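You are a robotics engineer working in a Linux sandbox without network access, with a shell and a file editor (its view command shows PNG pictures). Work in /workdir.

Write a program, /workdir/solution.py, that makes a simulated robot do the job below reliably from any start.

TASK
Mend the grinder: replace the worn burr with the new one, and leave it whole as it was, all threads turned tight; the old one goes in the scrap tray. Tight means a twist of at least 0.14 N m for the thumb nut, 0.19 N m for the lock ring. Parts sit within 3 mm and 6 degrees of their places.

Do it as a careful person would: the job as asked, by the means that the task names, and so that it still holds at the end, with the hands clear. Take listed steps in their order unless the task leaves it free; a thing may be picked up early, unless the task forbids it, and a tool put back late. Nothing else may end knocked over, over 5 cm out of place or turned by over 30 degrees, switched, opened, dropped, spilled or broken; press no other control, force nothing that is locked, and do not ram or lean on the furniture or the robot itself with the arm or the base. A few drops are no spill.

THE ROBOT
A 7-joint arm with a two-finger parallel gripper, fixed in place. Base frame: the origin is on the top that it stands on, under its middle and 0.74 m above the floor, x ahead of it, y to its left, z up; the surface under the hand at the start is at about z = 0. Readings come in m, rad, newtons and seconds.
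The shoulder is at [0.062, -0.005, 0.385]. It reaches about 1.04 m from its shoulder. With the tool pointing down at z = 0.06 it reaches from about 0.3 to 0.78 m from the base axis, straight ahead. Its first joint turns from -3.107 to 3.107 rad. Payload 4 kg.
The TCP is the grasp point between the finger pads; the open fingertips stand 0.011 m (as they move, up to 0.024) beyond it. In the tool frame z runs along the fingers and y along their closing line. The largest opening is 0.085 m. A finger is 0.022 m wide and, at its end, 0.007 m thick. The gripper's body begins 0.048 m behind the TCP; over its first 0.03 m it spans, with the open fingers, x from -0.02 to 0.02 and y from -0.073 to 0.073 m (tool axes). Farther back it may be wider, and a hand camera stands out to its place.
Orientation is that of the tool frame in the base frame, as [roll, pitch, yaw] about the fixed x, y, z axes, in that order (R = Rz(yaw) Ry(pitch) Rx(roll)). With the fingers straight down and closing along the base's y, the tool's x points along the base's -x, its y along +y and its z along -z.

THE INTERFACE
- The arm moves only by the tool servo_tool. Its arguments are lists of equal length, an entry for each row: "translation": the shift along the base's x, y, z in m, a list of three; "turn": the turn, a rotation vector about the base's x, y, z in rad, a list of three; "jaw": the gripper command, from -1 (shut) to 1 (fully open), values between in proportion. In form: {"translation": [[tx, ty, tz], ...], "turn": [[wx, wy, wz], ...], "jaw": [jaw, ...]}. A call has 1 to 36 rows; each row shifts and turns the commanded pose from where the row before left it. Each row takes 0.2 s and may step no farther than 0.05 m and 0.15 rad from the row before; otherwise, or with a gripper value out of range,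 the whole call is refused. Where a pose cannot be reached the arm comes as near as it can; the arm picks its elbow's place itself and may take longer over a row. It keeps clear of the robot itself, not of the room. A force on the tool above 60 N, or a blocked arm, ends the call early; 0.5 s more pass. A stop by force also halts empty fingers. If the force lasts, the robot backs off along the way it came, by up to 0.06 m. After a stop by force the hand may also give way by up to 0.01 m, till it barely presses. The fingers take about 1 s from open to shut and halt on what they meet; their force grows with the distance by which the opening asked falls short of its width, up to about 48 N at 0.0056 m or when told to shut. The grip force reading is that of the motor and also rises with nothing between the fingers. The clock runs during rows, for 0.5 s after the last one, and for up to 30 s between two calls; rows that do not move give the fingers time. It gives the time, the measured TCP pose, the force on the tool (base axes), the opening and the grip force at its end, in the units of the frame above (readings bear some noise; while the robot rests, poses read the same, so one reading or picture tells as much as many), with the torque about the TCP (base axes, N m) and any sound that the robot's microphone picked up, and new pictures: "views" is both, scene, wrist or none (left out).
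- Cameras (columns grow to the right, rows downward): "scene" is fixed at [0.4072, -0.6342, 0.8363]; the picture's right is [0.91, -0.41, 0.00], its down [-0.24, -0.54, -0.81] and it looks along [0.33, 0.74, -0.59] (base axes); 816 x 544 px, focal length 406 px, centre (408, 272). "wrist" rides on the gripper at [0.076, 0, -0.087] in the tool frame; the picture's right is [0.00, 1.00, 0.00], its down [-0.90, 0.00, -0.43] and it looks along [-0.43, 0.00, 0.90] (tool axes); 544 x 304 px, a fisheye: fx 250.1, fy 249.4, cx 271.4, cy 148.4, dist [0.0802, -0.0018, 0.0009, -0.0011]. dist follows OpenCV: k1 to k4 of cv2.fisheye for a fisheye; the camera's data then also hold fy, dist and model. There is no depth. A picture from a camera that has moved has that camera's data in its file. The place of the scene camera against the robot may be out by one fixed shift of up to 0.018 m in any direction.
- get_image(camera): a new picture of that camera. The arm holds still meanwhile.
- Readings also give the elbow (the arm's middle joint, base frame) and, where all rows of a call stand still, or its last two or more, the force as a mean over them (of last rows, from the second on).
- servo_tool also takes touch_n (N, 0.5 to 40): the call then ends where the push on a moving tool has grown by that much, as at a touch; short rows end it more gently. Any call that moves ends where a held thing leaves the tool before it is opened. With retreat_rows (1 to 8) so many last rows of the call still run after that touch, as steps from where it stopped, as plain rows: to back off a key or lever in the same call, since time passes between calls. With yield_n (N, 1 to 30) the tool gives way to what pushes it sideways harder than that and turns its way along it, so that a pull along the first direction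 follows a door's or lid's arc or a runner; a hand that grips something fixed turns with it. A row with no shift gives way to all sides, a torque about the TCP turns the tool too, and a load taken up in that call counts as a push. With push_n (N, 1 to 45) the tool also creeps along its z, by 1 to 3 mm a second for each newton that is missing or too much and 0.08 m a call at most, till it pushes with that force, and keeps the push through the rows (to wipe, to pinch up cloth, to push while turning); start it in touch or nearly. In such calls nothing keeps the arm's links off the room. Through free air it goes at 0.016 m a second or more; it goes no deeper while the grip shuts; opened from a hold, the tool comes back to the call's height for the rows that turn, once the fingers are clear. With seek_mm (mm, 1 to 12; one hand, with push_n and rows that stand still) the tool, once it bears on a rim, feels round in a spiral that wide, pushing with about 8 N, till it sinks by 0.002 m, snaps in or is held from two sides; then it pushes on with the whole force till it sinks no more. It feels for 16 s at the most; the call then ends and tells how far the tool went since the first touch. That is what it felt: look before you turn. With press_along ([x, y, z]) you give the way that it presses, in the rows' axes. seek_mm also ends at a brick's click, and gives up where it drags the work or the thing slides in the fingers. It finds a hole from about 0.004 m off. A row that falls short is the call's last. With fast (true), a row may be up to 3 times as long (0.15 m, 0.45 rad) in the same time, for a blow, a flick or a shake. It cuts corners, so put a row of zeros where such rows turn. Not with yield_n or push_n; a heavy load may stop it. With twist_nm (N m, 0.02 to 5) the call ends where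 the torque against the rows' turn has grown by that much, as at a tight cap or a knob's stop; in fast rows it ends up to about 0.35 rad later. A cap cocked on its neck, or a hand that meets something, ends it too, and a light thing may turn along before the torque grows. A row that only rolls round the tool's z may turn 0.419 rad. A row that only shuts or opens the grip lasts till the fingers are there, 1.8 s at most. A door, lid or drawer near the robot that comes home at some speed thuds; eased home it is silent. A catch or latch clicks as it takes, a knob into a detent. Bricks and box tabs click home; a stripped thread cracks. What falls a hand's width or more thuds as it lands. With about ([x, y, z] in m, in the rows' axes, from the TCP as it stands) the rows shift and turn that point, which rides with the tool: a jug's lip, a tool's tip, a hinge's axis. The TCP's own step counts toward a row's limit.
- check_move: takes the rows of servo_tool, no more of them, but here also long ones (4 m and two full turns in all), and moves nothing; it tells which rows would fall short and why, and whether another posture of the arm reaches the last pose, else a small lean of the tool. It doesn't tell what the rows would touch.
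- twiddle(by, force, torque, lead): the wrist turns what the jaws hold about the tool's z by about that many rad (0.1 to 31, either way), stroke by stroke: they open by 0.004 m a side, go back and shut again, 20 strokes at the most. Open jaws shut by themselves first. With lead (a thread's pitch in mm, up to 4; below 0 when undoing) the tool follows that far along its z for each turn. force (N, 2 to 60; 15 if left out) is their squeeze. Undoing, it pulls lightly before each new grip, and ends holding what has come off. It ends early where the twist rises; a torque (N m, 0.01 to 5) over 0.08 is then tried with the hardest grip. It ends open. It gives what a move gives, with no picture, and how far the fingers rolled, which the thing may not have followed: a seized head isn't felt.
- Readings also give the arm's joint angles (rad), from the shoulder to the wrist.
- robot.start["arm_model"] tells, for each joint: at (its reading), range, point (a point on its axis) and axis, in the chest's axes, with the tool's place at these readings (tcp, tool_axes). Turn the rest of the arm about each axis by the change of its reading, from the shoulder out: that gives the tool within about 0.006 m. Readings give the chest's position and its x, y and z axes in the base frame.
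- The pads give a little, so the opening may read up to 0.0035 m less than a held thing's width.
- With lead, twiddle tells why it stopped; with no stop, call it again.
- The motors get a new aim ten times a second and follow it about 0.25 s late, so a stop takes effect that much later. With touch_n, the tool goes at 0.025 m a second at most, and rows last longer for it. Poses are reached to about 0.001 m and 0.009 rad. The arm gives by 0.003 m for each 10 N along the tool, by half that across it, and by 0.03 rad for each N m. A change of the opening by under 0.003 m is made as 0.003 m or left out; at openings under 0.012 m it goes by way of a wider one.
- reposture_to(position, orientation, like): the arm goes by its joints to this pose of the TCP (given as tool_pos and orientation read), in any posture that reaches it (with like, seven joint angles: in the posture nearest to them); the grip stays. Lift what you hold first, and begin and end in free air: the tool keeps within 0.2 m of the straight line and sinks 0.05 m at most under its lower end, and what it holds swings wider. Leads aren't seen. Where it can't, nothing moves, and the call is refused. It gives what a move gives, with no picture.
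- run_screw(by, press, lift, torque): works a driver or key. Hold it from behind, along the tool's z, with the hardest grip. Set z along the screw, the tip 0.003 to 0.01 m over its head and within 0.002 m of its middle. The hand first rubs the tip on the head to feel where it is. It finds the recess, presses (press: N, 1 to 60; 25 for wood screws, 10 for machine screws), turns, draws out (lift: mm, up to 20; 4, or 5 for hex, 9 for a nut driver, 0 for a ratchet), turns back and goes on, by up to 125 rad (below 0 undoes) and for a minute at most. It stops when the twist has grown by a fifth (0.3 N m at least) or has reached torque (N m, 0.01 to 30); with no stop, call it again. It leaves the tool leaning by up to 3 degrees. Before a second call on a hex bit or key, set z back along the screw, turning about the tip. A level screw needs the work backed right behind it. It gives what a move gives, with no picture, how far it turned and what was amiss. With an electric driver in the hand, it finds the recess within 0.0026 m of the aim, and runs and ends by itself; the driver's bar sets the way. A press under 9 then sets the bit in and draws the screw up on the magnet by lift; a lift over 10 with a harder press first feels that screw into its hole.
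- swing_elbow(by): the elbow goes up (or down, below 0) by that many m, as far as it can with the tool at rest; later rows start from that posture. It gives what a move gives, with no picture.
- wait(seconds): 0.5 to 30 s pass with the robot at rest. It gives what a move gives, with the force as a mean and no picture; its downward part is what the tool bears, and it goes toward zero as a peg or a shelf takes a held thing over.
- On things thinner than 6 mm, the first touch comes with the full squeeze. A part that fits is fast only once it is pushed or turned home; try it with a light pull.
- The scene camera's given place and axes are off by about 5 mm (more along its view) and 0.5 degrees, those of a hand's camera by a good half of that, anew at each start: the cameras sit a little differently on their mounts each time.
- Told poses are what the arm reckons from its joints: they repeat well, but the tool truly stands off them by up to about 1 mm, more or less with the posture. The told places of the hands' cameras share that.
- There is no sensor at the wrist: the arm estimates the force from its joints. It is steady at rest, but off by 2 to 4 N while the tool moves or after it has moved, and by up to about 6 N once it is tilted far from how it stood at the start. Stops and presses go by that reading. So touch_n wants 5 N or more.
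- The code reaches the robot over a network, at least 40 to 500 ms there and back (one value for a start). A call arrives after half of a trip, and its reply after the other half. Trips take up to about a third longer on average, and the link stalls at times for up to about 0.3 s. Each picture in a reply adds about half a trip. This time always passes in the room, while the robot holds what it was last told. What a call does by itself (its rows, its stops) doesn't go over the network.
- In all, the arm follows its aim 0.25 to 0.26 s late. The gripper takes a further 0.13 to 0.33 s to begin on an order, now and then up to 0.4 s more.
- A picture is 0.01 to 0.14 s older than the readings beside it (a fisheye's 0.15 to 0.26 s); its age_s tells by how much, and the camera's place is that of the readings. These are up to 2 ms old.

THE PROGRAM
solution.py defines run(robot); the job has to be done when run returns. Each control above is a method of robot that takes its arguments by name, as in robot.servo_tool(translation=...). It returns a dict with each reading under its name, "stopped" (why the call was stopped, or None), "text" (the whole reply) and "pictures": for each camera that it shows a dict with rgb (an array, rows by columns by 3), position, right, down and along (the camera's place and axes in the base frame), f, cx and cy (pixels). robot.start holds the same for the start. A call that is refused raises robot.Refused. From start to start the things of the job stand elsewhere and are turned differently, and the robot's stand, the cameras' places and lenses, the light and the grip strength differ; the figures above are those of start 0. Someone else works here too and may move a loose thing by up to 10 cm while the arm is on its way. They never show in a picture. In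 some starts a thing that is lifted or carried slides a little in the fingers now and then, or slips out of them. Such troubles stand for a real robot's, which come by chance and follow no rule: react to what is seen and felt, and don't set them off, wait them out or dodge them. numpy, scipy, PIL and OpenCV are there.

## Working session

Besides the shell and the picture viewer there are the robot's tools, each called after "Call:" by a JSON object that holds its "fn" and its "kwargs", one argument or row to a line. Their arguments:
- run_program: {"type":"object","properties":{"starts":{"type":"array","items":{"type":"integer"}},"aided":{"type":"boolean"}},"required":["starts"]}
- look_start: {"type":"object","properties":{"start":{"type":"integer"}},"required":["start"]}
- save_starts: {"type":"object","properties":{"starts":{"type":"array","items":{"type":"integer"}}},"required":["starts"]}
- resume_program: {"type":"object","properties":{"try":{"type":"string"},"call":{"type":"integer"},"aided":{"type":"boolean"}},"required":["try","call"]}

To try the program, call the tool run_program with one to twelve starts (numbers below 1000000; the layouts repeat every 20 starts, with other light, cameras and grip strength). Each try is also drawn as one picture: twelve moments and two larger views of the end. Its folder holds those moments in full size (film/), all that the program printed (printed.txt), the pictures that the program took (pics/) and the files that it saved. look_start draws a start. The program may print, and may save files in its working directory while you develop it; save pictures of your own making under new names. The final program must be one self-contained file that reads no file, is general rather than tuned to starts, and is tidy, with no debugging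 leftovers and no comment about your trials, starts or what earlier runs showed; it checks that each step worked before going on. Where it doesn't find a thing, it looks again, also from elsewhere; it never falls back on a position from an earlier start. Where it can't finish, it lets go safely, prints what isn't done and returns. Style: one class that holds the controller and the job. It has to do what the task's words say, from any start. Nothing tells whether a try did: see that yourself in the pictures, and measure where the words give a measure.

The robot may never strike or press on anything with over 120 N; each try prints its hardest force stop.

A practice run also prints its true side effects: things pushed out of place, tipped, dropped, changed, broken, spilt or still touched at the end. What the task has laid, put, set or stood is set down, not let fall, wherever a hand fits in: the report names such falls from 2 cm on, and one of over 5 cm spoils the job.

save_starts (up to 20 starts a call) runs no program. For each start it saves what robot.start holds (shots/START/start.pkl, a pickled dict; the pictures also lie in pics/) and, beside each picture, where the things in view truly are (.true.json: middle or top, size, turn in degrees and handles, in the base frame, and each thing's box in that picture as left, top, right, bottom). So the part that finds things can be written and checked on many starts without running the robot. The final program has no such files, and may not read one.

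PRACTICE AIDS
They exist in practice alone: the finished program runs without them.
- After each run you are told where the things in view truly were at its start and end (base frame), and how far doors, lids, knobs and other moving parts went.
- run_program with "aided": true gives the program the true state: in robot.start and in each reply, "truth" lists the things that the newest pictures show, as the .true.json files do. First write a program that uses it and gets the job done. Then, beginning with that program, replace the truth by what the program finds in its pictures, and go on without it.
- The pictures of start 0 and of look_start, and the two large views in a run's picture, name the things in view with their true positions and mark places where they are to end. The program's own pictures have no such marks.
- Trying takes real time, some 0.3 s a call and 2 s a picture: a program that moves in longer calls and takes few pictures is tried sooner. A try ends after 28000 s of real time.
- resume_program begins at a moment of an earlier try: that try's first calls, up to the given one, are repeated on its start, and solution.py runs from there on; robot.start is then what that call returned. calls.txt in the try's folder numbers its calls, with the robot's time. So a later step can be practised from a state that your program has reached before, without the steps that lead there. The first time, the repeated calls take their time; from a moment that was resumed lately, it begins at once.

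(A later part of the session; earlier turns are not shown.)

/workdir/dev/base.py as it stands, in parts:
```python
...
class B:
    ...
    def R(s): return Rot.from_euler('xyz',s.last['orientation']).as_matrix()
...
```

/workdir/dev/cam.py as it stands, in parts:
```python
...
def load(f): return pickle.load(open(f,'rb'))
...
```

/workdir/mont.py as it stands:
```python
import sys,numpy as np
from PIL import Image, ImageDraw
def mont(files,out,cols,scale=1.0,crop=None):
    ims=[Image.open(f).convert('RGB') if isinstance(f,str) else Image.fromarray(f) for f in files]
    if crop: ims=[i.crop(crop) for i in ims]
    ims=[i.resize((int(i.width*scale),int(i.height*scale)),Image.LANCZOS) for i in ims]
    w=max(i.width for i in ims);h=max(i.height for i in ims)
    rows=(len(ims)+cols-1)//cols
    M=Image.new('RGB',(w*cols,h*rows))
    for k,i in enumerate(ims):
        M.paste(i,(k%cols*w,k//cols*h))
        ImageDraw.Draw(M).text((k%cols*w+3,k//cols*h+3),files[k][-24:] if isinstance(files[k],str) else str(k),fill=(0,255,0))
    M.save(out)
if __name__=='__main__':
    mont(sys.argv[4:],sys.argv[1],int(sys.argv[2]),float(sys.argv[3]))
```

View /workdir/v/a.png

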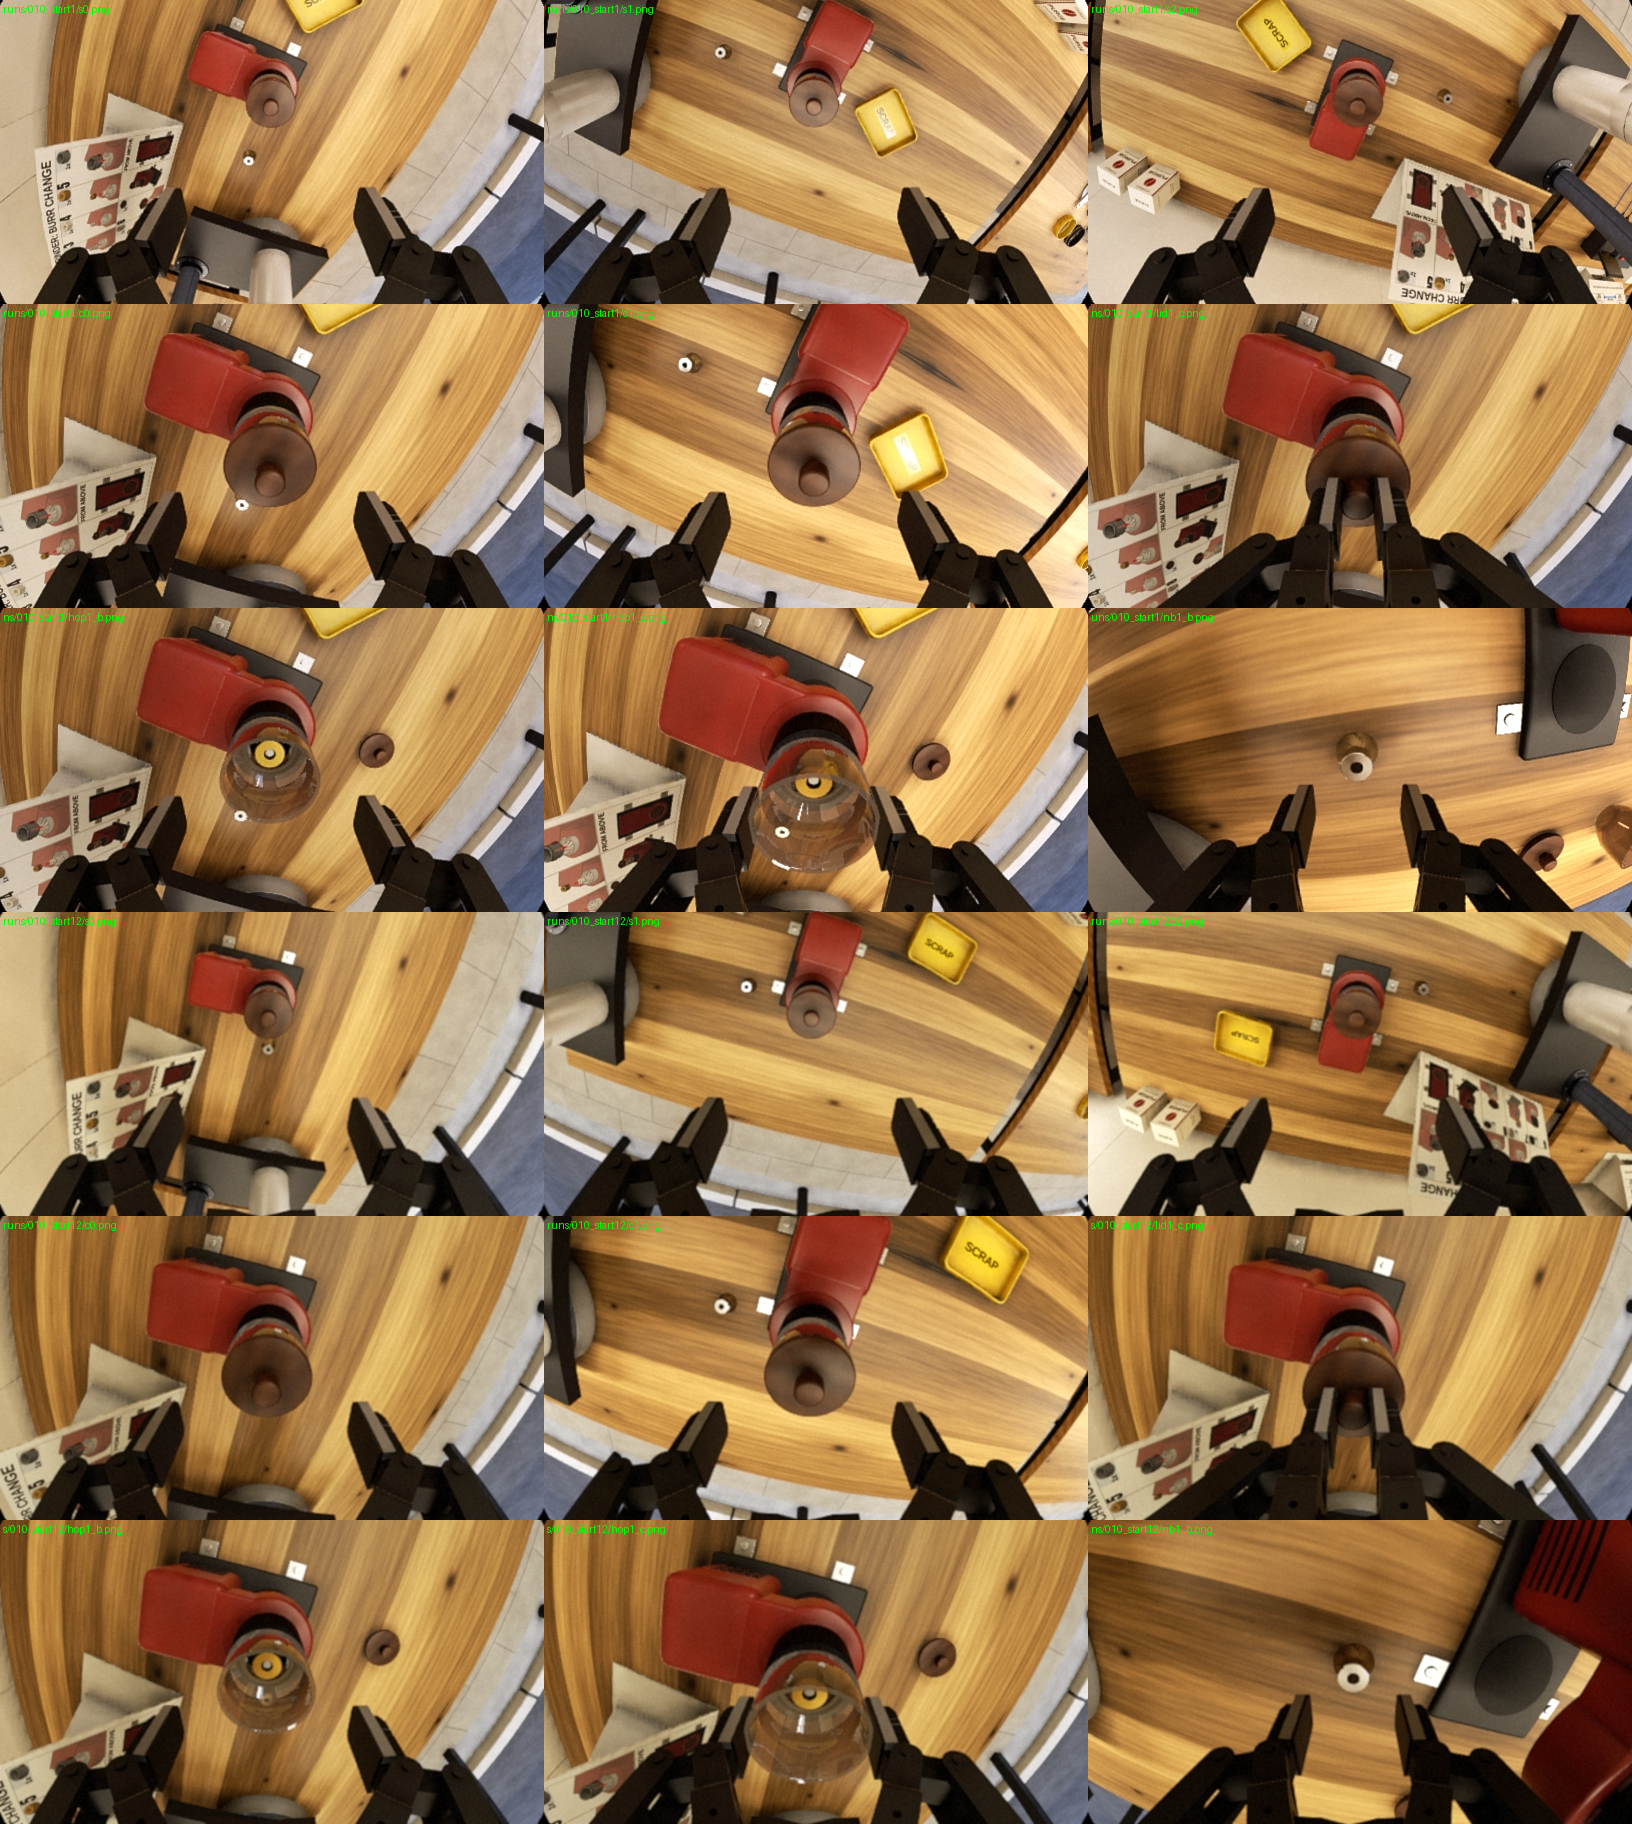

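```bash
cd /workdir && python3 -c "
import pickle,json,glob,numpy as np
P=pickle.load(open('runs/010_start1/hop2_b.pkl','rb'))
for k,v in P.items():
    if k not in('rgb','truth'): print(k,v)
for t in P['truth']: print(t)
for s in range(20):
    T=json.load(open(glob.glob(f'shots/{s}/pics/*scene.true.json')[0]))
    T=T['things'] if isinstance(T,dict) else T
    S=pickle.load(open(f'shots/{s}/start.pkl','rb'))
    print(s,[(t['name'][:6],t.get('centre',t.get('top')),t.get('yaw')) for t in T if t['name'] in('lock ring','new burr','scrap tray','leaflet')],S['tool_pos'],S['chest position'])
print(S['arm_model']); print(S.keys())
"

```

```text
position [0.6175 0.0097 0.182 ]
right [ 1.590e-02 -9.999e-01 -7.000e-04]
down [-0.9029 -0.0146  0.4297]
along [-0.4296 -0.0063 -0.903 ]
f 250.1
cx 271.4
cy 148.4
fy 249.4
dist [ 0.0802 -0.0018  0.0009 -0.0011]
model fisheye
age_s 0.206
tool_pos [0.5405, 0.0088, 0.0957]
orientation [3.14, 0.0, 0.017]
{'name': 'new burr', 'centre': [0.641, -0.01, 0.013], 'size': [0.03, 0.03, 0.026], 'yaw': 55.0, 'tilt': 0, 'foot_top_z': [0.0, 0.026]}
{'name': 'lock ring', 'centre': [0.44, 0.17, 0.153], 'size': [0.059, 0.059, 0.035], 'yaw': 0.0, 'tilt': 0, 'foot_top_z': [0.135, 0.17]}
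{'name': 'bean hopper', 'centre': [0.54, 0.009, 0.03], 'size': [0.057, 0.057, 0.06], 'yaw': -23.0, 'tilt': 0, 'foot_top_z': [0.0, 0.06]}
{'name': 'hopper lid', 'centre': [0.44, -0.011, 0.014], 'size': [0.058, 0.058, 0.028], 'yaw': -25.0, 'tilt': 0, 'foot_top_z': [0.0, 0.028]}
{'name': 'scrap tray', 'top': [0.622, 0.147, 0.004], 'size': [0.124, 0.094], 'yaw': -35.0}
{'name': 'scrap tray', 'centre': [0.622, 0.147, 0.013], 'size': [0.13, 0.1, 0.025], 'yaw': -35.0, 'tilt': 0, 'foot_top_z': [0.0, 0.025]}
0 [('new bu', [0.38, -0.059, 0.013], 11.0), ('lock r', [0.39, 0.12, 0.153], 0.0), ('scrap ', [0.679, 0.204, 0.004], -6.0)] [0.4568, -0.0529, 0.5028] [0.0, -0.0001, 0.3848]
1 [('new bu', [0.256, 0.14, 0.013], 137.0), ('lock r', [0.44, 0.17, 0.153], 0.0), ('scrap ', [0.622, 0.147, 0.004], -35.0), ('leafle', [0.06, 0.398, 0.133], 0.0)] [0.2776, 0.3662, 0.4343] [0.0002, -0.0001, 0.3849]
2 [('new bu', [0.46, 0.164, 0.013], -57.0), ('lock r', [0.44, 0.27, 0.153], 0.0), ('scrap ', [0.604, 0.43, 0.004], 28.0), ('leafle', [0.12, 0.496, 0.133], -9.0)] [0.235, 0.293, 0.4691] [0.0, -0.0, 0.3848]
3 [('new bu', [0.377, 0.083, 0.013], -110.0), ('lock r', [0.34, 0.22, 0.153], 0.0), ('scrap ', [0.573, 0.205, 0.004], 32.0)] [0.4625, 0.0603, 0.471] [-0.0, -0.0001, 0.3847]
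4 [('new bu', [0.404, 0.096, 0.013], -132.0), ('lock r', [0.502, -0.12, 0.153], -45.0), ('scrap ', [0.726, -0.323, 0.004], -37.0), ('leafle', [0.515, 0.269, 0.133], -32.0)] [0.4793, 0.1685, 0.4478] [0.0, 0.0, 0.3848]
5 [('new bu', [0.1, -0.239, 0.013], 124.0), ('lock r', [0.17, -0.39, 0.153], -90.0), ('scrap ', [0.337, -0.61, 0.004], -127.0)] [-0.075, -0.3693, 0.4983] [-0.0002, -0.0001, 0.3847]
6 [('new bu', [0.389, 0.167, 0.013], -77.0), ('lock r', [0.34, 0.27, 0.153], 0.0), ('scrap ', [0.659, 0.369, 0.004], 25.0)] [0.4543, -0.0704, 0.4293] [0.0, 0.0, 0.3848]
7 [('new bu', [0.397, 0.192, 0.013], -23.0), ('lock r', [0.54, 0.17, 0.153], 0.0), ('scrap ', [0.831, 0.263, 0.004], -5.0)] [0.4123, 0.1726, 0.5075] [0.0001, -0.0001, 0.385]
8 [('new bu', [0.357, 0.26, 0.013], 81.0), ('lock r', [0.49, 0.12, 0.153], 0.0), ('scrap ', [0.744, 0.262, 0.004], -20.0)] [0.4313, -0.1559, 0.482] [-0.0001, 0.0002, 0.3848]
9 [('new bu', [0.375, 0.206, 0.013], -175.0), ('lock r', [0.54, 0.17, 0.153], 0.0), ('scrap ', [0.754, 0.169, 0.004], -24.0)] [0.4249, -0.1774, 0.4225] [0.0001, 0.0002, 0.3847]
10 [('new bu', [0.014, 0.696, 0.013], 80.0), ('lock r', [0.22, 0.51, 0.153], -90.0), ('scrap ', [0.343, 0.364, 0.004], -75.0)] [0.4412, 0.2464, 0.4705] [0.0001, 0.0001, 0.3848]
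11 [('new bu', [0.262, 0.193, 0.013], -31.0), ('lock r', [0.39, 0.27, 0.153], 0.0), ('scrap ', [0.547, 0.271, 0.004], -8.0)] [0.4601, 0.0089, 0.449] [-0.0001, -0.0001, 0.3847]
12 [('new bu', [0.366, 0.088, 0.013], -98.0), ('lock r', [0.49, 0.12, 0.153], 0.0), ('scrap ', [0.712, 0.282, 0.004], -6.0)] [0.4572, -0.0486, 0.4845] [0.0002, 0.0, 0.385]
13 [('new bu', [0.26, 0.122, 0.013], 80.0), ('lock r', [0.39, 0.17, 0.153], 0.0), ('scrap ', [0.564, 0.23, 0.004], 26.0), ('leafle', [0.023, 0.411, 0.133], 16.0)] [0.1964, 0.3208, 0.4809] [-0.0001, 0.0, 0.385]
14 [('new bu', [0.678, 0.33, 0.013], -87.0), ('lock r', [0.445, 0.134, 0.153], -135.0), ('scrap ', [0.365, -0.182, 0.004], -149.0)] [0.4559, -0.0584, 0.4425] [0.0001, 0.0, 0.3848]
15 [('new bu', [0.346, 0.237, 0.013], -104.0), ('lock r', [0.49, 0.27, 0.153], 0.0), ('scrap ', [0.675, 0.425, 0.004], 34.0)] [0.4592, -0.0093, 0.4361] [0.0001, 0.0, 0.3846]
16 [('new bu', [0.32, 0.13, 0.013], -76.0), ('lock r', [0.49, 0.27, 0.153], 0.0), ('scrap ', [0.75, 0.321, 0.004], 31.0)] [0.3457, 0.147, 0.4933] [0.0, -0.0001, 0.3846]
17 [('new bu', [0.066, -0.268, 0.013], -172.0), ('lock r', [0.12, -0.44, 0.153], -90.0), ('scrap ', [0.263, -0.732, 0.004], -71.0)] [0.1378, -0.3498, 0.4759] [-0.0001, -0.0, 0.3848]
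18 [('new bu', [0.368, 0.148, 0.013], -22.0), ('lock r', [0.49, 0.22, 0.153], 0.0), ('scrap ', [0.639, 0.133, 0.004], 27.0)] [0.4513, 0.0835, 0.4921] [-0.0001, 0.0, 0.3848]
19 [('new bu', [0.495, -0.652, 0.013], 112.0), ('lock r', [0.205, -0.587, 0.153], 135.0), ('scrap ', [-0.005, -0.525, 0.004], 158.0)] [0.1672, -0.3899, 0.457] [-0.0002, 0.0, 0.3849]
{'at': [-1.25943, 0.21904, 0.05917, 1.44391, -0.01257, 1.48074, -1.8216], 'range': [[-3.05433, 3.05433], [-2.19911, 2.19911], [-3.05433, 3.05433], [0.03491, 2.53073], [-3.05433, 3.05433], [-2.04204, 2.04204], [-3.05433, 3.05433]], 'point': [[0.06, 0.0, -0.1283], [0.0549, -0.0016, 0.0], [0.0628, -0.0471, 0.2054], [0.083, -0.089, 0.4107], [0.141, -0.2884, 0.3915], [0.1675, -0.3905, 0.3817], [0.1676, -0.3902, 0.2143]], 'axis': [[0.0, 0.0, 1.0], [0.9519, 0.3063, 0.0], [-0.0666, 0.2069, -0.9761], [0.9679, 0.2508, -0.0129], [-0.2487, 0.9642, 0.0917], [0.9683, 0.2497, -0.0003], [0.0007, -0.0017, 1.0]], 'slides': [False, False, False, False, False, False, False], 'tcp': [0.1674, -0.39, 0.0722], 'tool_axes': [[-1.0, -0.0015, 0.0007], [-0.0015, 1.0, 0.0017], [-0.0007, 0.0017, -1.0]]}
dict_keys(['stopped', 'text', 'time_s', 'tool_pos', 'orientation', 'wrist_force', 'moment', 'finger_gap', 'grip_force', 'joint angles', 'elbow', 'chest position', 'chest axes', 'pictures', 'arm_model'])
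```

```bash
cd /workdir && python3 -c "
import pickle,json,glob,numpy as np
from scipy.spatial.transform import Rotation as Rot
np.set_printoptions(precision=4,suppress=True,linewidth=200)
for s in range(20):
    S=pickle.load(open(f'shots/{s}/start.pkl','rb'))
    P=S['pictures']['wrist']; R=Rot.from_euler('xyz',S['orientation']).as_matrix()
    Q=S['pictures']['scene']
    print(s,R.T@(P['position']-S['tool_pos']),R.T@P['along'],P['f'],P['cx'],P['cy'],P['rgb'].shape,'|',Q['f'],Q['rgb'].shape,'dist' in Q,np.round(S['joint angles'],2))
"

```

```text
0 [ 0.077  -0.0002 -0.086 ] [-0.4314  0.0006  0.9022] 250.1 271.4 148.4 (304, 544, 3) | 406.0 (544, 816, 3) False [ 0.43  0.23  0.76  1.34 -0.16  1.63 -2.84]
1 [ 0.0756  0.0002 -0.086 ] [-0.4302  0.0009  0.9028] 250.1 271.4 148.4 (304, 544, 3) | 307.4 (544, 816, 3) False [ 1.    0.28 -0.04  1.44  0.01  1.42  2.1 ]
2 [ 0.0771  0.0006 -0.0859] [-0.4304 -0.0011  0.9026] 250.1 271.4 148.4 (304, 544, 3) | 359.7 (544, 816, 3) False [ 1.03  0.07 -0.    1.58  0.    1.49  2.11]
3 [ 0.0766 -0.0007 -0.0861] [-0.431   0.0001  0.9023] 250.1 271.4 148.4 (304, 544, 3) | 409.3 (544, 816, 3) False [-0.64  0.48 -1.29  1.37  0.46  1.63  2.54]
4 [ 0.0766  0.0004 -0.0864] [-0.4291  0.0004  0.9032] 250.1 271.4 148.4 (304, 544, 3) | 340.6 (544, 816, 3) False [-0.09  0.43 -0.75  1.3   0.29  1.52  2.51]
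5 [ 0.0772 -0.0004 -0.0858] [-0.4309 -0.0004  0.9024] 250.1 271.4 148.4 (304, 544, 3) | 344.7 (544, 816, 3) False [-1.61  0.19  0.41  1.36 -0.07  1.6  -1.14]
6 [ 0.0756 -0.0002 -0.0861] [-0.4302 -0.002   0.9027] 250.1 271.4 148.4 (304, 544, 3) | 406.3 (544, 816, 3) False [ 0.39  0.25  0.74  1.55 -0.17  1.4  -2.78]
7 [ 0.0762  0.0007 -0.0862] [-0.4302 -0.0005  0.9027] 250.1 271.4 148.4 (304, 544, 3) | 357.6 (544, 816, 3) False [ 0.    0.24 -0.61  1.31  0.13  1.64  2.55]
8 [ 0.0764 -0.0007 -0.0859] [-0.4292  0.0004  0.9032] 250.1 271.4 148.4 (304, 544, 3) | 391.9 (544, 816, 3) False [ 0.3   0.28  0.98  1.4  -0.23  1.59 -2.5 ]
9 [ 0.0772 -0.0008 -0.086 ] [-0.4294  0.0001  0.9031] 250.1 271.4 148.4 (304, 544, 3) | 410.4 (544, 816, 3) False [ 0.06  0.26  0.68  1.56 -0.17  1.38 -2.51]
10 [ 0.0764  0.0003 -0.0863] [-0.429  -0.0024  0.9033] 250.1 271.4 148.4 (304, 544, 3) | 340.8 (544, 816, 3) False [ 0.37  0.36 -0.31  1.23  0.11  1.57  2.48]
11 [ 0.0756 -0.0006 -0.0862] [-0.4292  0.0004  0.9032] 250.1 271.4 148.4 (304, 544, 3) | 313.2 (544, 816, 3) False [-0.83  0.62 -1.53  1.45  0.62  1.64  2.5 ]
12 [ 0.0767 -0.0008 -0.086 ] [-0.4307 -0.0009  0.9025] 250.1 271.4 148.4 (304, 544, 3) | 382.2 (544, 816, 3) False [ 0.5   0.24  0.84  1.4  -0.18  1.58 -2.82]
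13 [ 0.0762 -0.0006 -0.0864] [-0.4296  0.001   0.9031] 250.1 271.4 148.4 (304, 544, 3) | 383.0 (544, 816, 3) False [ 1.16  0.08 -0.    1.53  0.    1.53  1.98]
14 [ 0.0758  0.0001 -0.0863] [-0.4307  0.0001  0.9025] 250.1 271.4 148.4 (304, 544, 3) | 372.4 (544, 816, 3) False [ 0.53  0.27  0.9   1.52 -0.21  1.46 -2.76]
15 [ 0.0768  0.0002 -0.0863] [-0.4293  0.0002  0.9032] 250.1 271.4 148.4 (304, 544, 3) | 355.4 (544, 816, 3) False [ 0.93  0.61  1.66  1.55 -0.61  1.65 -2.44]
16 [ 0.0768  0.0004 -0.0859] [-0.4298 -0.0013  0.903 ] 250.1 271.4 148.4 (304, 544, 3) | 414.3 (544, 816, 3) False [ 0.26  0.02 -0.22  1.56  0.    1.56  2.66]
17 [ 0.077   0.0001 -0.086 ] [-0.4296 -0.0017  0.9031] 250.1 271.4 148.4 (304, 544, 3) | 391.2 (544, 816, 3) False [-1.26  0.1   0.1   1.52 -0.01  1.52 -1.77]
18 [ 0.0769 -0.0005 -0.0859] [-0.4307  0.0001  0.9025] 250.1 271.4 148.4 (304, 544, 3) | 418.3 (544, 816, 3) False [-0.59  0.46 -1.31  1.32  0.45  1.68  2.5 ]
19 [ 0.0767 -0.0002 -0.0861] [-0.4291  0.0003  0.9033] 250.1 271.4 148.4 (304, 544, 3) | 387.2 (544, 816, 3) False [-1.26  0.22  0.06  1.44 -0.01  1.48 -1.82]
```

```bash
cd /workdir && python3 -c "
import pickle,json,glob,numpy as np
from scipy.spatial.transform import Rotation as Rot
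np.set_printoptions(precision=4,suppress=True,linewidth=200)
for s in (1,2,3,5,7,8,10,12,13,14,17,19):
    A=[]
    for f in glob.glob(f'runs/010_start{s}/*.pkl'):
        if 'log' in f: continue
        P=pickle.load(open(f,'rb')); R=Rot.from_euler('xyz',P['orientation']).as_matrix()
        A.append(np.r_[R.T@(P['position']-P['tool_pos'])*1000,R.T@P['along'],R.T@P['right']])
    print(s,np.mean(A,0),np.std(A,0))
"

```

```text
1 [ 76.7714   0.3838 -86.1222  -0.4297  -0.0014   0.903   -0.0011   1.       0.0011] [0.3666 0.3837 0.1718 0.0009 0.0008 0.0004 0.0007 0.     0.0009]
2 [ 75.8548  -0.3348 -86.1781  -0.4305   0.0015   0.9026   0.0015   1.      -0.001 ] [0.3693 0.3512 0.1406 0.0007 0.0006 0.0003 0.0007 0.     0.0007]
3 [ 75.9507   0.4239 -86.0978  -0.43     0.0005   0.9028   0.0011   1.      -0.    ] [0.3311 0.36   0.158  0.0007 0.0006 0.0003 0.0007 0.     0.0008]
5 [ 76.7503   0.3902 -86.1617  -0.4307  -0.0004   0.9025  -0.0019   1.      -0.0005] [0.4229 0.2848 0.1432 0.0006 0.0008 0.0003 0.0006 0.     0.0007]
7 [ 76.328   -0.3372 -86.2956  -0.4301   0.0006   0.9028  -0.       1.      -0.0006] [0.3097 0.4111 0.1716 0.0008 0.0009 0.0004 0.0006 0.     0.001 ]
8 [ 76.2247   0.5144 -86.1411  -0.4312   0.0002   0.9022   0.0002   1.      -0.0001] [0.4028 0.3587 0.1795 0.0008 0.0006 0.0004 0.0006 0.     0.0008]
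10 [ 76.622   -0.3253 -86.2766  -0.432   -0.0004   0.9019   0.0007   1.       0.0008] [0.2686 0.2194 0.1591 0.001  0.0011 0.0005 0.0005 0.     0.0013]
12 [ 76.047    0.2963 -86.2059  -0.4306   0.0009   0.9026   0.0008   1.      -0.0006] [0.239  0.434  0.1237 0.0007 0.0005 0.0003 0.0005 0.     0.0006]
13 [ 76.1962   0.3739 -86.2165  -0.4305   0.0001   0.9026   0.0006   1.       0.0002] [0.3104 0.3373 0.1847 0.0005 0.0006 0.0002 0.0007 0.     0.0005]
14 [ 76.7619  -0.2738 -86.2123  -0.4305   0.0006   0.9026   0.0002   1.      -0.0006] [0.3487 0.2477 0.1601 0.0009 0.0008 0.0004 0.0007 0.     0.0007]
17 [ 76.4713   0.55   -86.2332  -0.4296   0.0003   0.9031  -0.0004   1.      -0.0006] [0.3465 0.2464 0.1231 0.0007 0.0009 0.0004 0.0006 0.     0.0008]
19 [ 76.3967   0.6125 -86.1201  -0.4306   0.0004   0.9026   0.0001   1.      -0.0004] [0.3483 0.2978 0.159  0.0006 0.0006 0.0003 0.0006 0.     0.0006]
```

```bash
cd /workdir && python3 -c "
import pickle,json,glob,numpy as np
from scipy.spatial.transform import Rotation as Rot
np.set_printoptions(precision=2,suppress=True,linewidth=200)
for s in (1,12):
    A=[];B=[];N=[]
    for n in 's0 s1 c1 c0 c2 s2'.split()+[a+'_'+b for a in ('lid1','hop1','nb1','hop2','lid2') for b in 'abcd']:
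        P=pickle.load(open(f'runs/010_start{s}/{n}.pkl','rb')); R=Rot.from_euler('xyz',P['orientation']).as_matrix()
        A.append(np.c_[R,np.eye(3)]);B.append((P['position']-P['tool_pos'])*1000)
        N.append((n,R.T@B[-1],(R.T@P['along']-[-.4305,0,.9026])*1000,(R.T@P['right'])[[0,2]]*1000,P['tool_pos'],P['orientation']))
    x=np.linalg.lstsq(np.vstack(A),np.hstack(B),rcond=None)[0]; print(x)
    for a,b,n in zip(A,B,N): print(*n,b-a@x)
"

```

```text
[ 76.34   0.05 -66.36   0.68  -0.21  19.76]
s0 [ 76.86   0.5  -86.09] [-0.04 -1.68 -0.01] [-0.22  1.81] [0.4398, 0.1706, 0.4199] [-3.14, -0.004, 0.424] [-0.09 -0.05 -0.03]
s1 [ 75.87   0.65 -86.25] [ 1.14 -0.64  0.46] [-1.28  0.11] [0.4399, 0.1703, 0.4201] [-3.142, 0.002, 2.019] [0.04 0.07 0.13]
c1 [ 76.1    0.74 -86.05] [ 1.19 -0.44  0.56] [-2.24 -0.6 ] [0.44, 0.1699, 0.2754] [3.141, 0.002, 2.02] [ 0.02  0.31 -0.07]
c0 [ 76.66   0.41 -86.05] [ 1.93 -1.84  0.96] [-0.06  1.99] [0.4399, 0.17, 0.275] [3.141, 0.002, 0.42] [-0.22  0.03 -0.07]
c2 [ 77.    -0.6  -85.88] [-1.93 -0.72 -0.97] [-1.62  0.11] [0.4398, 0.1702, 0.2751] [-3.141, 0.001, -1.181] [ 0.17 -0.18 -0.25]
s2 [ 76.86  -0.77 -86.08] [-1.93 -0.72 -0.87] [-1.71  0.01] [0.4402, 0.1697, 0.4198] [-3.141, 0.001, -1.181] [ 0.27  0.02 -0.05]
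lid1_a [ 77.01   0.65 -86.5 ] [ 1.35 -1.27  0.6 ] [-0.54  1.19] [0.4393, 0.17, 0.3095] [3.141, 0.0, 0.422] [ 0.17 -0.05  0.38]
lid1_b [ 76.68   0.17 -86.2 ] [ 1.21 -1.45  0.6 ] [-0.63  1.29] [0.44, 0.17, 0.2948] [3.141, 0.0, 0.422] [-0.33  0.25  0.08]
lid1_c [ 76.83   0.56 -86.2 ] [ 1.11 -1.71  0.6 ] [-0.94  1.49] [0.4398, 0.1698, 0.2549] [3.141, 0.0, 0.422] [-0.03 -0.05  0.08]
lid1_d [ 77.03   0.29 -86.3 ] [ 0.28 -2.97  0.21] [-1.5   2.61] [0.4401, -0.0105, 0.3096] [-3.14, 0.0, -0.023] [-0.   -0.08  0.18]
hop1_a [ 77.     0.69 -86.17] [ 1.17 -2.13  0.51] [-1.22  1.79] [0.4399, 0.1702, 0.3107] [3.14, -0.003, 0.423] [ 0.11 -0.1   0.05]
hop1_b [ 76.85   0.29 -86.07] [ 1.14 -1.81  0.51] [-0.78  1.69] [0.44, 0.1699, 0.2584] [3.14, -0.003, 0.423] [-0.19  0.2  -0.05]
hop1_c [ 76.6    0.48 -86.15] [ 1.69 -0.93  0.84] [-0.42  0.89] [0.4398, 0.1698, 0.2188] [3.142, -0.002, 0.423] [-0.31 -0.11  0.03]
hop1_d [ 77.08   0.4  -85.85] [ 0.92 -2.11  0.44] [-0.7   2.11] [0.5404, 0.0099, 0.3109] [-3.142, -0.002, 0.023] [ 0.03 -0.12 -0.27]
nb1_a [ 76.27   0.93 -85.87] [ 1.92 -0.53  0.92] [-1.99 -0.3 ] [0.2564, 0.1392, 0.3099] [-3.14, -0.003, 1.421] [ 0.2  -0.06 -0.25]
nb1_b [ 76.15   0.51 -86.  ] [1.69 0.02 0.8 ] [-0.77 -0.39] [0.2569, 0.1396, 0.0824] [-3.14, 0.0, 1.421] [-0.23 -0.06 -0.12]
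nb1_c [ 76.21   0.9  -86.  ] [ 1.4  -0.55  0.7 ] [-0.87  0.21] [0.2563, 0.1398, 0.0423] [-3.14, 0.0, 1.421] [ 0.17 -0.06 -0.12]
nb1_d [ 76.81   0.03 -86.3 ] [ 1.01 -0.99  0.5 ] [0.4  1.31] [0.6404, -0.0099, 0.3101] [-3.14, 0.0, -0.016] [-0.21  0.18  0.18]
hop2_a [ 77.01   0.25 -86.1 ] [ 0.16 -2.65  0.1 ] [-0.9   2.39] [0.54, 0.0088, 0.3093] [3.14, 0.0, 0.017] [-0.01  0.05 -0.02]
hop2_b [ 77.     0.55 -86.3 ] [ 0.85 -2.44  0.4 ] [-1.1   2.29] [0.5405, 0.0088, 0.0957] [3.14, 0.0, 0.017] [-0.01 -0.25  0.18]
hop2_c [ 77.01   0.06 -85.8 ] [ 0.16 -0.68  0.1 ] [-0.6   0.41] [0.5408, 0.0089, 0.0556] [-3.141, 0.0, 0.017] [-0.02  0.2  -0.32]
hop2_d [ 77.23   0.59 -86.3 ] [ 0.96 -1.72  0.4 ] [-1.07  1.29] [0.4399, 0.1697, 0.3092] [3.139, 0.0, 0.422] [0.32 0.13 0.18]
lid2_a [ 77.28   0.27 -86.11] [ 0.87 -2.04  0.32] [-1.7  1.5] [0.4398, -0.0109, 0.31] [3.14, 0.004, -0.024] [ 0.33 -0.01 -0.02]
lid2_b [ 76.89   0.68 -86.41] [ 1.27 -2.05  0.62] [-2.1  1.3] [0.4405, -0.0106, 0.0789] [3.14, 0.004, -0.024] [-0.07 -0.41  0.28]
lid2_c [ 76.58   0.19 -86.21] [ 0.46 -2.43  0.22] [-2.   1.7] [0.44, -0.011, 0.0388] [3.14, 0.004, -0.024] [-0.37  0.09  0.08]
lid2_d [ 77.2    0.55 -85.95] [ 0.82 -0.71  0.44] [-0.81  0.39] [0.4402, 0.1707, 0.3102] [3.142, -0.002, 0.419] [ 0.27  0.07 -0.17]
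[ 76.38  -0.02 -62.4   -0.34  -0.54  23.8 ]
s0 [ 75.98   0.44 -86.3 ] [-0.96  0.56 -0.4 ] [ 0.01 -0.69] [0.4898, 0.1201, 0.4202] [-3.14, 0.0, 0.274] [ 0.09 -0.05  0.09]
s1 [ 76.    -0.5  -86.15] [-1.62  0.37 -0.76] [ 0.9  -0.01] [0.49, 0.1199, 0.4199] [3.138, -0.002, 1.871] [-0.07 -0.03 -0.06]
c1 [ 75.9   -0.74 -86.3 ] [-0.16  1.21 -0.  ] [ 0.61 -0.99] [0.4903, 0.1198, 0.2751] [-3.141, 0.0, 1.871] [-0.19 -0.13  0.09]
c0 [ 75.78   0.37 -86.25] [0.44 1.21 0.26] [ 0.33 -1.09] [0.4899, 0.1201, 0.2753] [-3.138, 0.002, 0.274] [-0.07 -0.06  0.05]
c2 [ 76.72   0.34 -86.15] [0.06 0.56 0.04] [ 0.39 -0.49] [0.4904, 0.12, 0.2748] [-3.138, -0.002, -1.325] [-0.02  0.16 -0.06]
s2 [ 76.81   0.09 -86.3 ] [1.65 1.03 0.8 ] [ 1.   -0.69] [0.4892, 0.1198, 0.42] [-3.138, 0.0, -1.325] [0.25 0.08 0.09]
lid1_a [ 75.81   0.59 -86.  ] [-0.63  0.78 -0.29] [ 0.15 -0.71] [0.4898, 0.1206, 0.3105] [3.138, 0.0, 0.272] [-0.07 -0.11 -0.21]
lid1_b [ 75.95   0.83 -86.2 ] [-0.25  0.89 -0.19] [ 0.24 -0.91] [0.49, 0.1203, 0.2955] [3.138, 0.0, 0.272] [ 0.13 -0.31 -0.01]
lid1_c [ 75.79   0.42 -86.35] [0.61 0.93 0.27] [-0.08 -1.11] [0.4901, 0.1197, 0.2548] [3.138, 0.002, 0.272] [-0.09  0.05  0.15]
lid1_d [ 76.23   0.51 -86.17] [0.45 1.33 0.22] [ 0.76 -1.11] [0.4896, -0.0598, 0.3098] [3.138, -0.003, -0.14] [ 0.06  0.13 -0.03]
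hop1_a [ 76.04   0.22 -85.95] [-0.5   1.98 -0.16] [ 1.2 -1.7] [0.4899, 0.1199, 0.3099] [3.14, -0.002, 0.272] [ 0.02  0.24 -0.26]
hop1_b [ 75.97   0.1  -86.35] [-0.43  2.1  -0.16] [ 1.2 -1.8] [0.49, 0.1203, 0.2579] [3.14, -0.002, 0.272] [-0.08  0.34  0.14]
hop1_c [ 75.94   0.2  -86.25] [-0.16  1.87 -0.06] [ 1.2 -1.5] [0.4899, 0.1198, 0.218] [3.14, -0.002, 0.272] [-0.08  0.24  0.04]
hop1_d [ 76.01   0.73 -86.15] [-0.17  0.06 -0.14] [1.09 0.49] [0.6096, -0.0202, 0.3102] [3.141, 0.002, -0.037] [-0.02 -0.19 -0.05]
nb1_a [ 76.02  -0.3  -86.23] [-0.41  0.91 -0.2 ] [ 1.71 -0.21] [0.3662, 0.0877, 0.3094] [3.14, 0.003, 1.881] [0.13 0.17 0.02]
nb1_b [ 75.9   -0.52 -86.21] [0.53 0.82 0.23] [ 1.42 -0.21] [0.3662, 0.0877, 0.0818] [3.14, 0.004, 1.881] [-0.05  0.01 -0.  ]
nb1_c [ 75.98  -0.37 -86.23] [-0.79  0.24 -0.4 ] [-0.29 -0.31] [0.3655, 0.0875, 0.0417] [3.14, 0.003, 1.883] [0.07 0.11 0.02]
nb1_d [ 76.05   0.6  -86.2 ] [-0.77  0.49 -0.4 ] [ 0.08 -0.39] [0.6699, 0.08, 0.3094] [-3.14, 0.0, 0.131] [ 0.1  -0.16 -0.01]
hop2_a [ 75.97   0.69 -86.2 ] [-0.11  1.03 -0.1 ] [ 1.39 -0.41] [0.6092, -0.0195, 0.3098] [3.141, 0.0, -0.035] [-0.1  -0.14 -0.01]
hop2_b [ 76.16   0.49 -86.  ] [0.28 0.62 0.1 ] [ 0.79 -0.31] [0.6091, -0.02, 0.096] [3.141, 0.0, -0.035] [ 0.1   0.06 -0.21]
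hop2_c [ 76.07   0.79 -86.1 ] [-0.43  0.35 -0.2 ] [0.89 0.09] [0.6094, -0.0201, 0.0558] [3.141, 0.0, -0.035] [ 0.   -0.24 -0.11]
hop2_d [ 75.95   0.45 -86.4 ] [0.29 0.79 0.21] [ 0.68 -0.51] [0.4901, 0.1194, 0.3096] [3.138, 0.0, 0.267] [0.03 0.05 0.19]
lid2_a [ 76.1    0.61 -86.17] [0.95 0.04 0.52] [0.84 0.31] [0.4892, -0.0606, 0.3103] [-3.142, -0.003, -0.142] [-0.09 -0.02 -0.04]
lid2_b [ 76.07   0.79 -86.  ] [-0.17  0.63 -0.1 ] [1.74 0.19] [0.4894, -0.0599, 0.0791] [3.141, 0.0, -0.142] [-0.08 -0.21 -0.21]
lid2_c [ 76.24   0.57 -86.3 ] [-0.4   0.46 -0.2 ] [ 1.35 -0.01] [0.4887, -0.06, 0.0385] [3.141, 0.0, -0.142] [ 0.12 -0.01  0.09]
lid2_d [ 75.78   0.3  -86.45] [0.87 1.5  0.36] [ 0.68 -1.29] [0.4893, 0.12, 0.31] [-3.139, 0.002, 0.272] [-0.09  0.02  0.25]
```

```bash
cd /workdir
ls runs/00[3-9]_start0/*.pkl | tr '\n' ' '; python3 - <<'E'
import sys; sys.path.insert(0,'dev')
from mont import mont
import glob
fs=sorted(glob.glob('runs/00[5679]_start0/[e-m][0-9].png'))
mont(fs,'v/a.png',6,1.0,crop=(136,40,408,290))
E
```

```text
runs/003_start0/a0.pkl runs/003_start0/a1.pkl runs/003_start0/a2.pkl runs/003_start0/a3.pkl runs/003_start0/a4.pkl runs/003_start0/b0.pkl runs/003_start0/b1.pkl runs/003_start0/b2.pkl runs/003_start0/b3.pkl runs/003_start0/b4.pkl runs/003_start0/c0.pkl runs/003_start0/c1.pkl runs/004_start0/d0.pkl runs/004_start0/d1.pkl runs/004_start0/d2.pkl runs/005_start0/e0.pkl runs/005_start0/e1.pkl runs/005_start0/f0.pkl runs/005_start0/f1.pkl runs/005_start0/f2.pkl runs/005_start0/f3.pkl runs/005_start0/f4.pkl runs/005_start0/f5.pkl runs/005_start0/g0.pkl runs/005_start0/g1.pkl runs/005_start0/g2.pkl runs/005_start0/g3.pkl runs/005_start0/g4.pkl runs/006_start0/g4.pkl runs/006_start0/h0.pkl runs/006_start0/h1.pkl runs/006_start0/h2.pkl runs/006_start0/h3.pkl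 runs/006_start0/h4.pkl runs/006_start0/h5.pkl runs/006_start0/h6.pkl runs/006_start0/h7.pkl runs/006_start0/h8.pkl runs/006_start0/h9.pkl runs/006_start0/i0.pkl runs/006_start0/i1.pkl runs/006_start0/i2.pkl runs/007_start0/j0.pkl runs/007_start0/j1.pkl runs/007_start0/j2.pkl runs/007_start0/j3.pkl runs/007_start0/j4.pkl runs/007_start0/j5.pkl runs/008_start0/k0.pkl runs/009_start0/m0.pkl runs/009_start0/m1.pkl runs/009_start0/m2.pkl runs/009_start0/m3.pkl 
```

View /workdir/v/a.png

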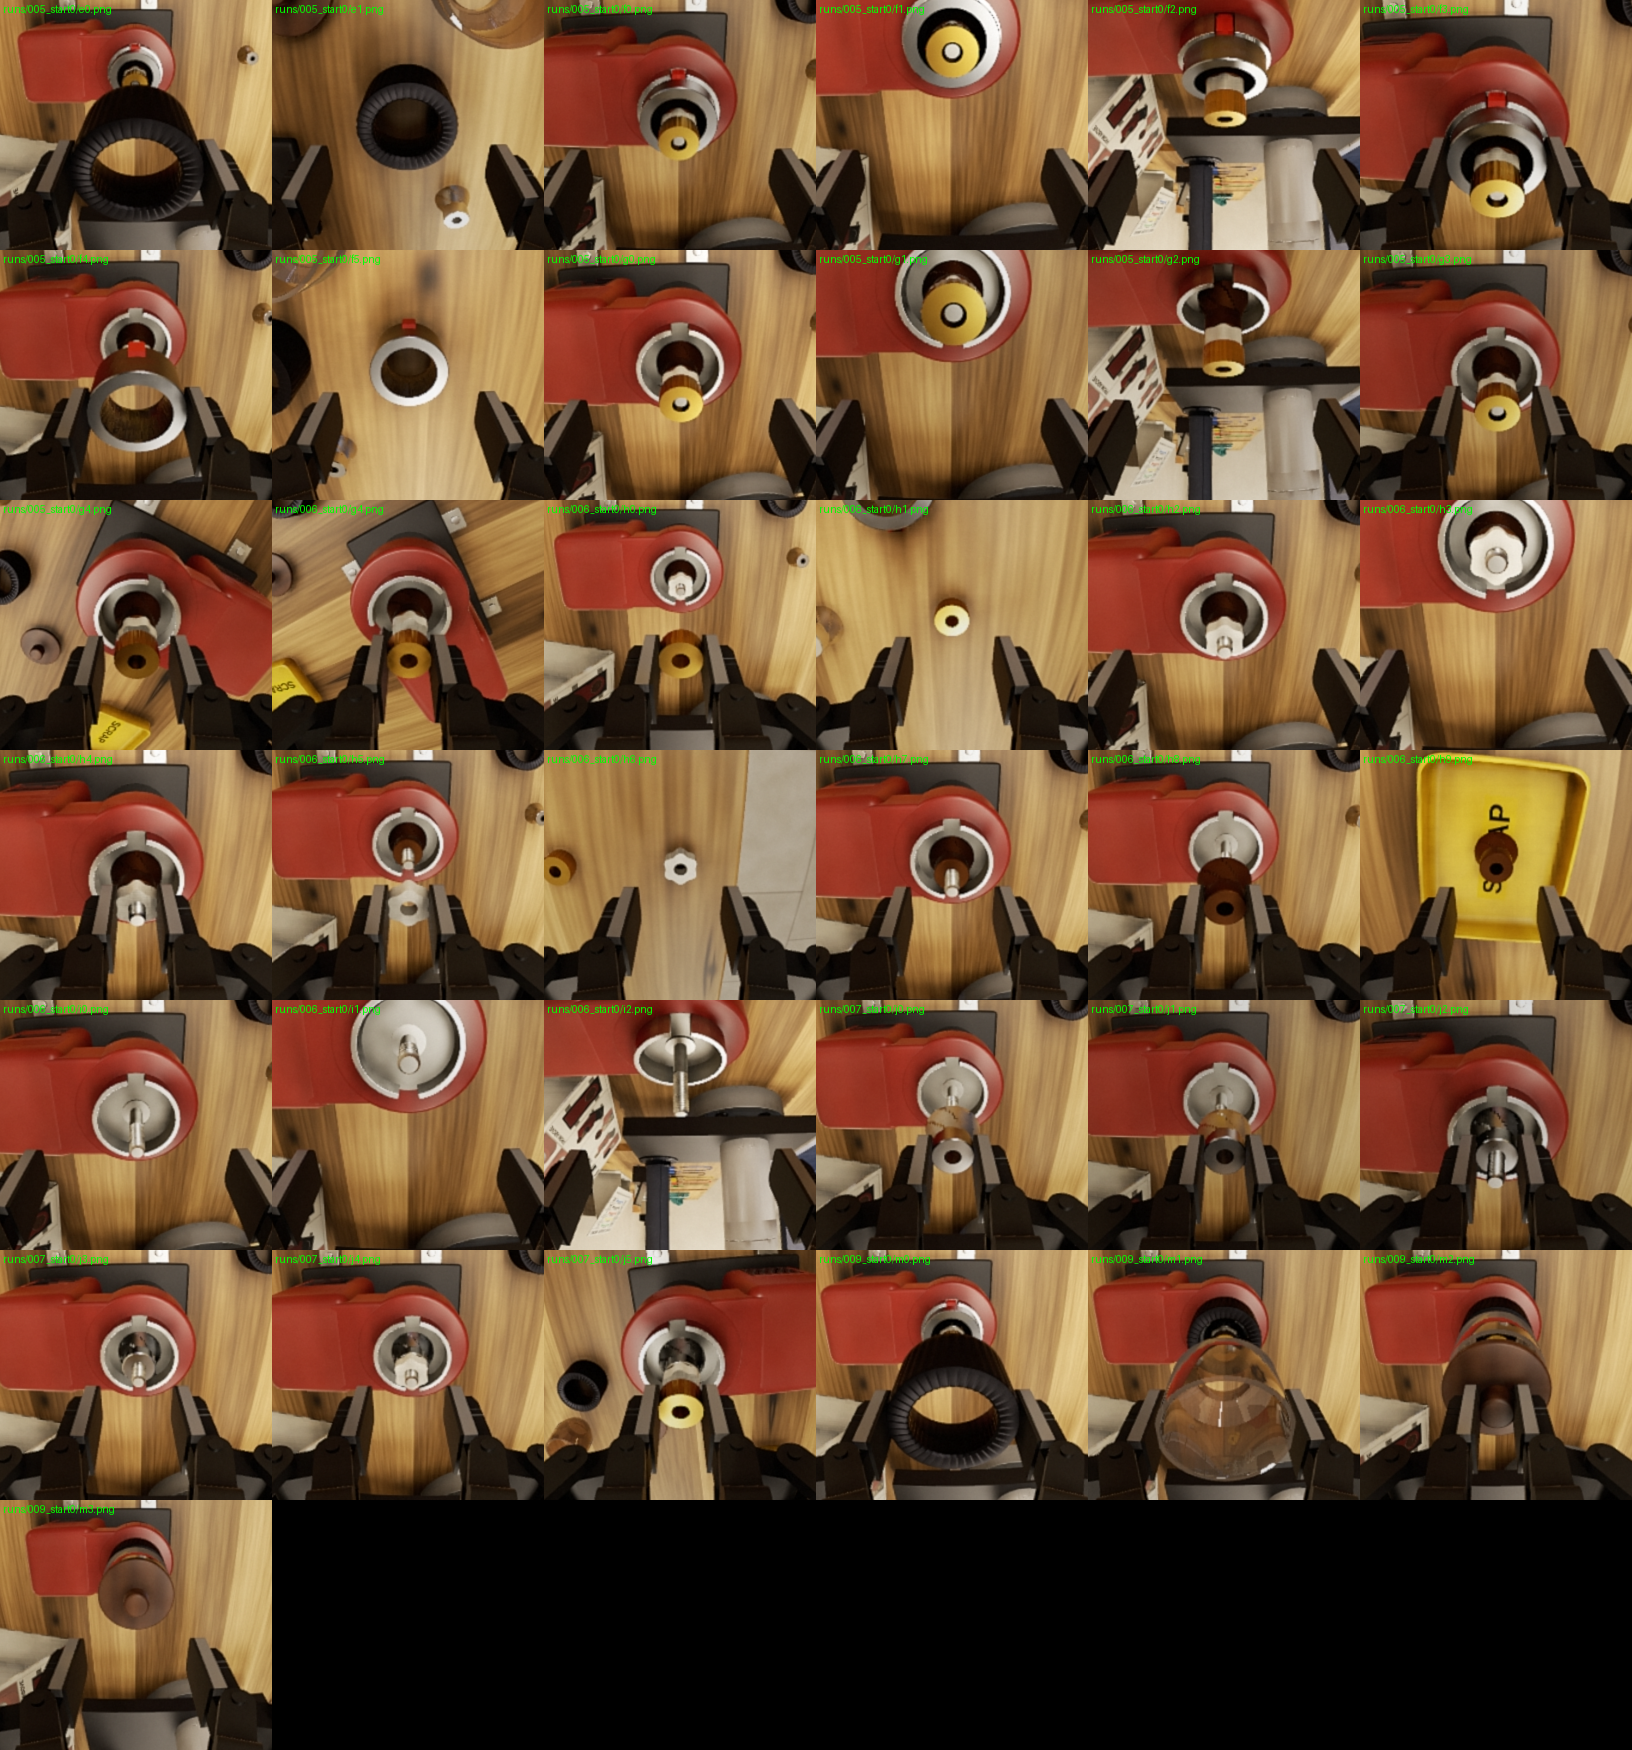

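```bash
cd /workdir && cat > dev/v0.py <<'E'
import numpy as np, cv2, pickle
from scipy import ndimage, optimize
from scipy.spatial.transform import Rotation
def project(view, points):
    local = (np.asarray(points, float) - view["position"]) @ view["axes"]
    side = np.hypot(local[..., 0], local[..., 1]) + 1e-12
    angle = np.arctan2(side, local[..., 2])
    if view.get("model") == "fisheye":
        spread = angle * np.polyval([*view["dist"][::-1], 1.0], angle ** 2)
    else:
        spread = np.tan(np.minimum(angle, 1.5))
    spread = np.where(angle < 1.5, spread, 20.0) / side
    return np.stack([view["cx"] + view["f"] * spread * local[..., 0],
                     view["cy"] + view.get("fy", view["f"]) * spread * local[..., 1]], -1)
def sample(view, points):
    uv = project(view, points).astype(np.float32)
    colour = cv2.remap(view["image"], uv, None, cv2.INTER_CUBIC, borderMode=cv2.BORDER_REPLICATE)
    return colour, cv2.remap(view["clear"], uv, None, cv2.INTER_NEAREST) > 0
def tip_length(gap):
    return float(np.interp(gap, [0.03, 0.045, 0.06, 0.073, 0.085], [0.024, 0.0225, 0.02, 0.016, 0.011]))
def finger_mask(view, tcp, tool, gap):
    clear = np.zeros(view["image"].shape[:2], np.uint8)
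    clear[2:-2, 14:-14] = 1
    tip, half = tip_length(gap) + 0.002, gap / 2 - 0.001
    solids = [[(x, y, z) for x in (-0.04, 0.03) for y in np.linspace(-0.08, 0.08, 9) for z in (-0.07, -0.044)]]
    for side in (-1, 1):
        solids.append([(x, side * y, z) for x in (-0.013, 0.013) for y, z in ((half, tip), (half + 0.011, tip), (half + 0.02, tip - 0.04), (half, tip - 0.045))])
        solids.append([(x, side * y, z) for x in (-0.02, 0.02) for y, z in ((half + 0.004, tip - 0.038), (half + 0.025, tip - 0.038), (0.078, -0.05), (0.078, -0.07), (0.008, -0.07))])
    for corners in solids:
        outline = project(view, tcp + np.array(corners) @ tool.T).round().astype(np.int32)
        cv2.fillConvexPoly(clear, cv2.convexHull(outline), 0)
    return clear
def load(f,gap=None):
    P=pickle.load(open(f,'rb')); return mk(P,gap)
def mk(P,gap=None):
    P=dict(P)
    P['image']=P['rgb'].astype(np.float32); P['axes']=np.c_[P['right'],P['down'],P['along']]
    P['position']=np.array(P['position'],float)
    if 'orientation' in P:
        P['tool']=Rotation.from_euler('xyz',P['orientation']).as_matrix(); P['tcp']=np.array(P['tool_pos'])
        P['clear']=finger_mask(P,P['tcp'],P['tool'],P.get('gap',gap or .085))
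    else: P['clear']=np.ones(P['rgb'].shape[:2],np.uint8)
    P['T']={t['name']:t for t in P.get('truth') or [] if 'centre' in t}
    return P
def grid(centre, half, cell):
    steps = np.arange(-round(half / cell), round(half / cell) + 1) * cell
    return np.stack(np.meshgrid(centre[0] + steps, centre[1] + steps), -1)
def at(xy,z): 
    xy=np.asarray(xy,float); return np.concatenate([xy[...,:2],np.full(xy.shape[:-1]+(1,),z)],-1)
E
cat > t3.py <<'E'
import sys; sys.path.insert(0,'dev')
from v0 import *
from mont import mont
L=[]
for s in (1,12,5):
  for n,g in (('s0',.085),('hop1_c',.0568),('nb1_b',.045),('nb1_c',.0204)):
    P=load(f'runs/010_start{s}/{n}.pkl',g); im=P['rgb'].copy(); e=cv2.morphologyEx(P['clear'],cv2.MORPH_GRADIENT,np.ones((2,2),np.uint8))>0; im[e]=[0,255,0]; L.append(im)
mont(L,'v/a.png',3)
E
python3 t3.py
```

```text
(no output)
```

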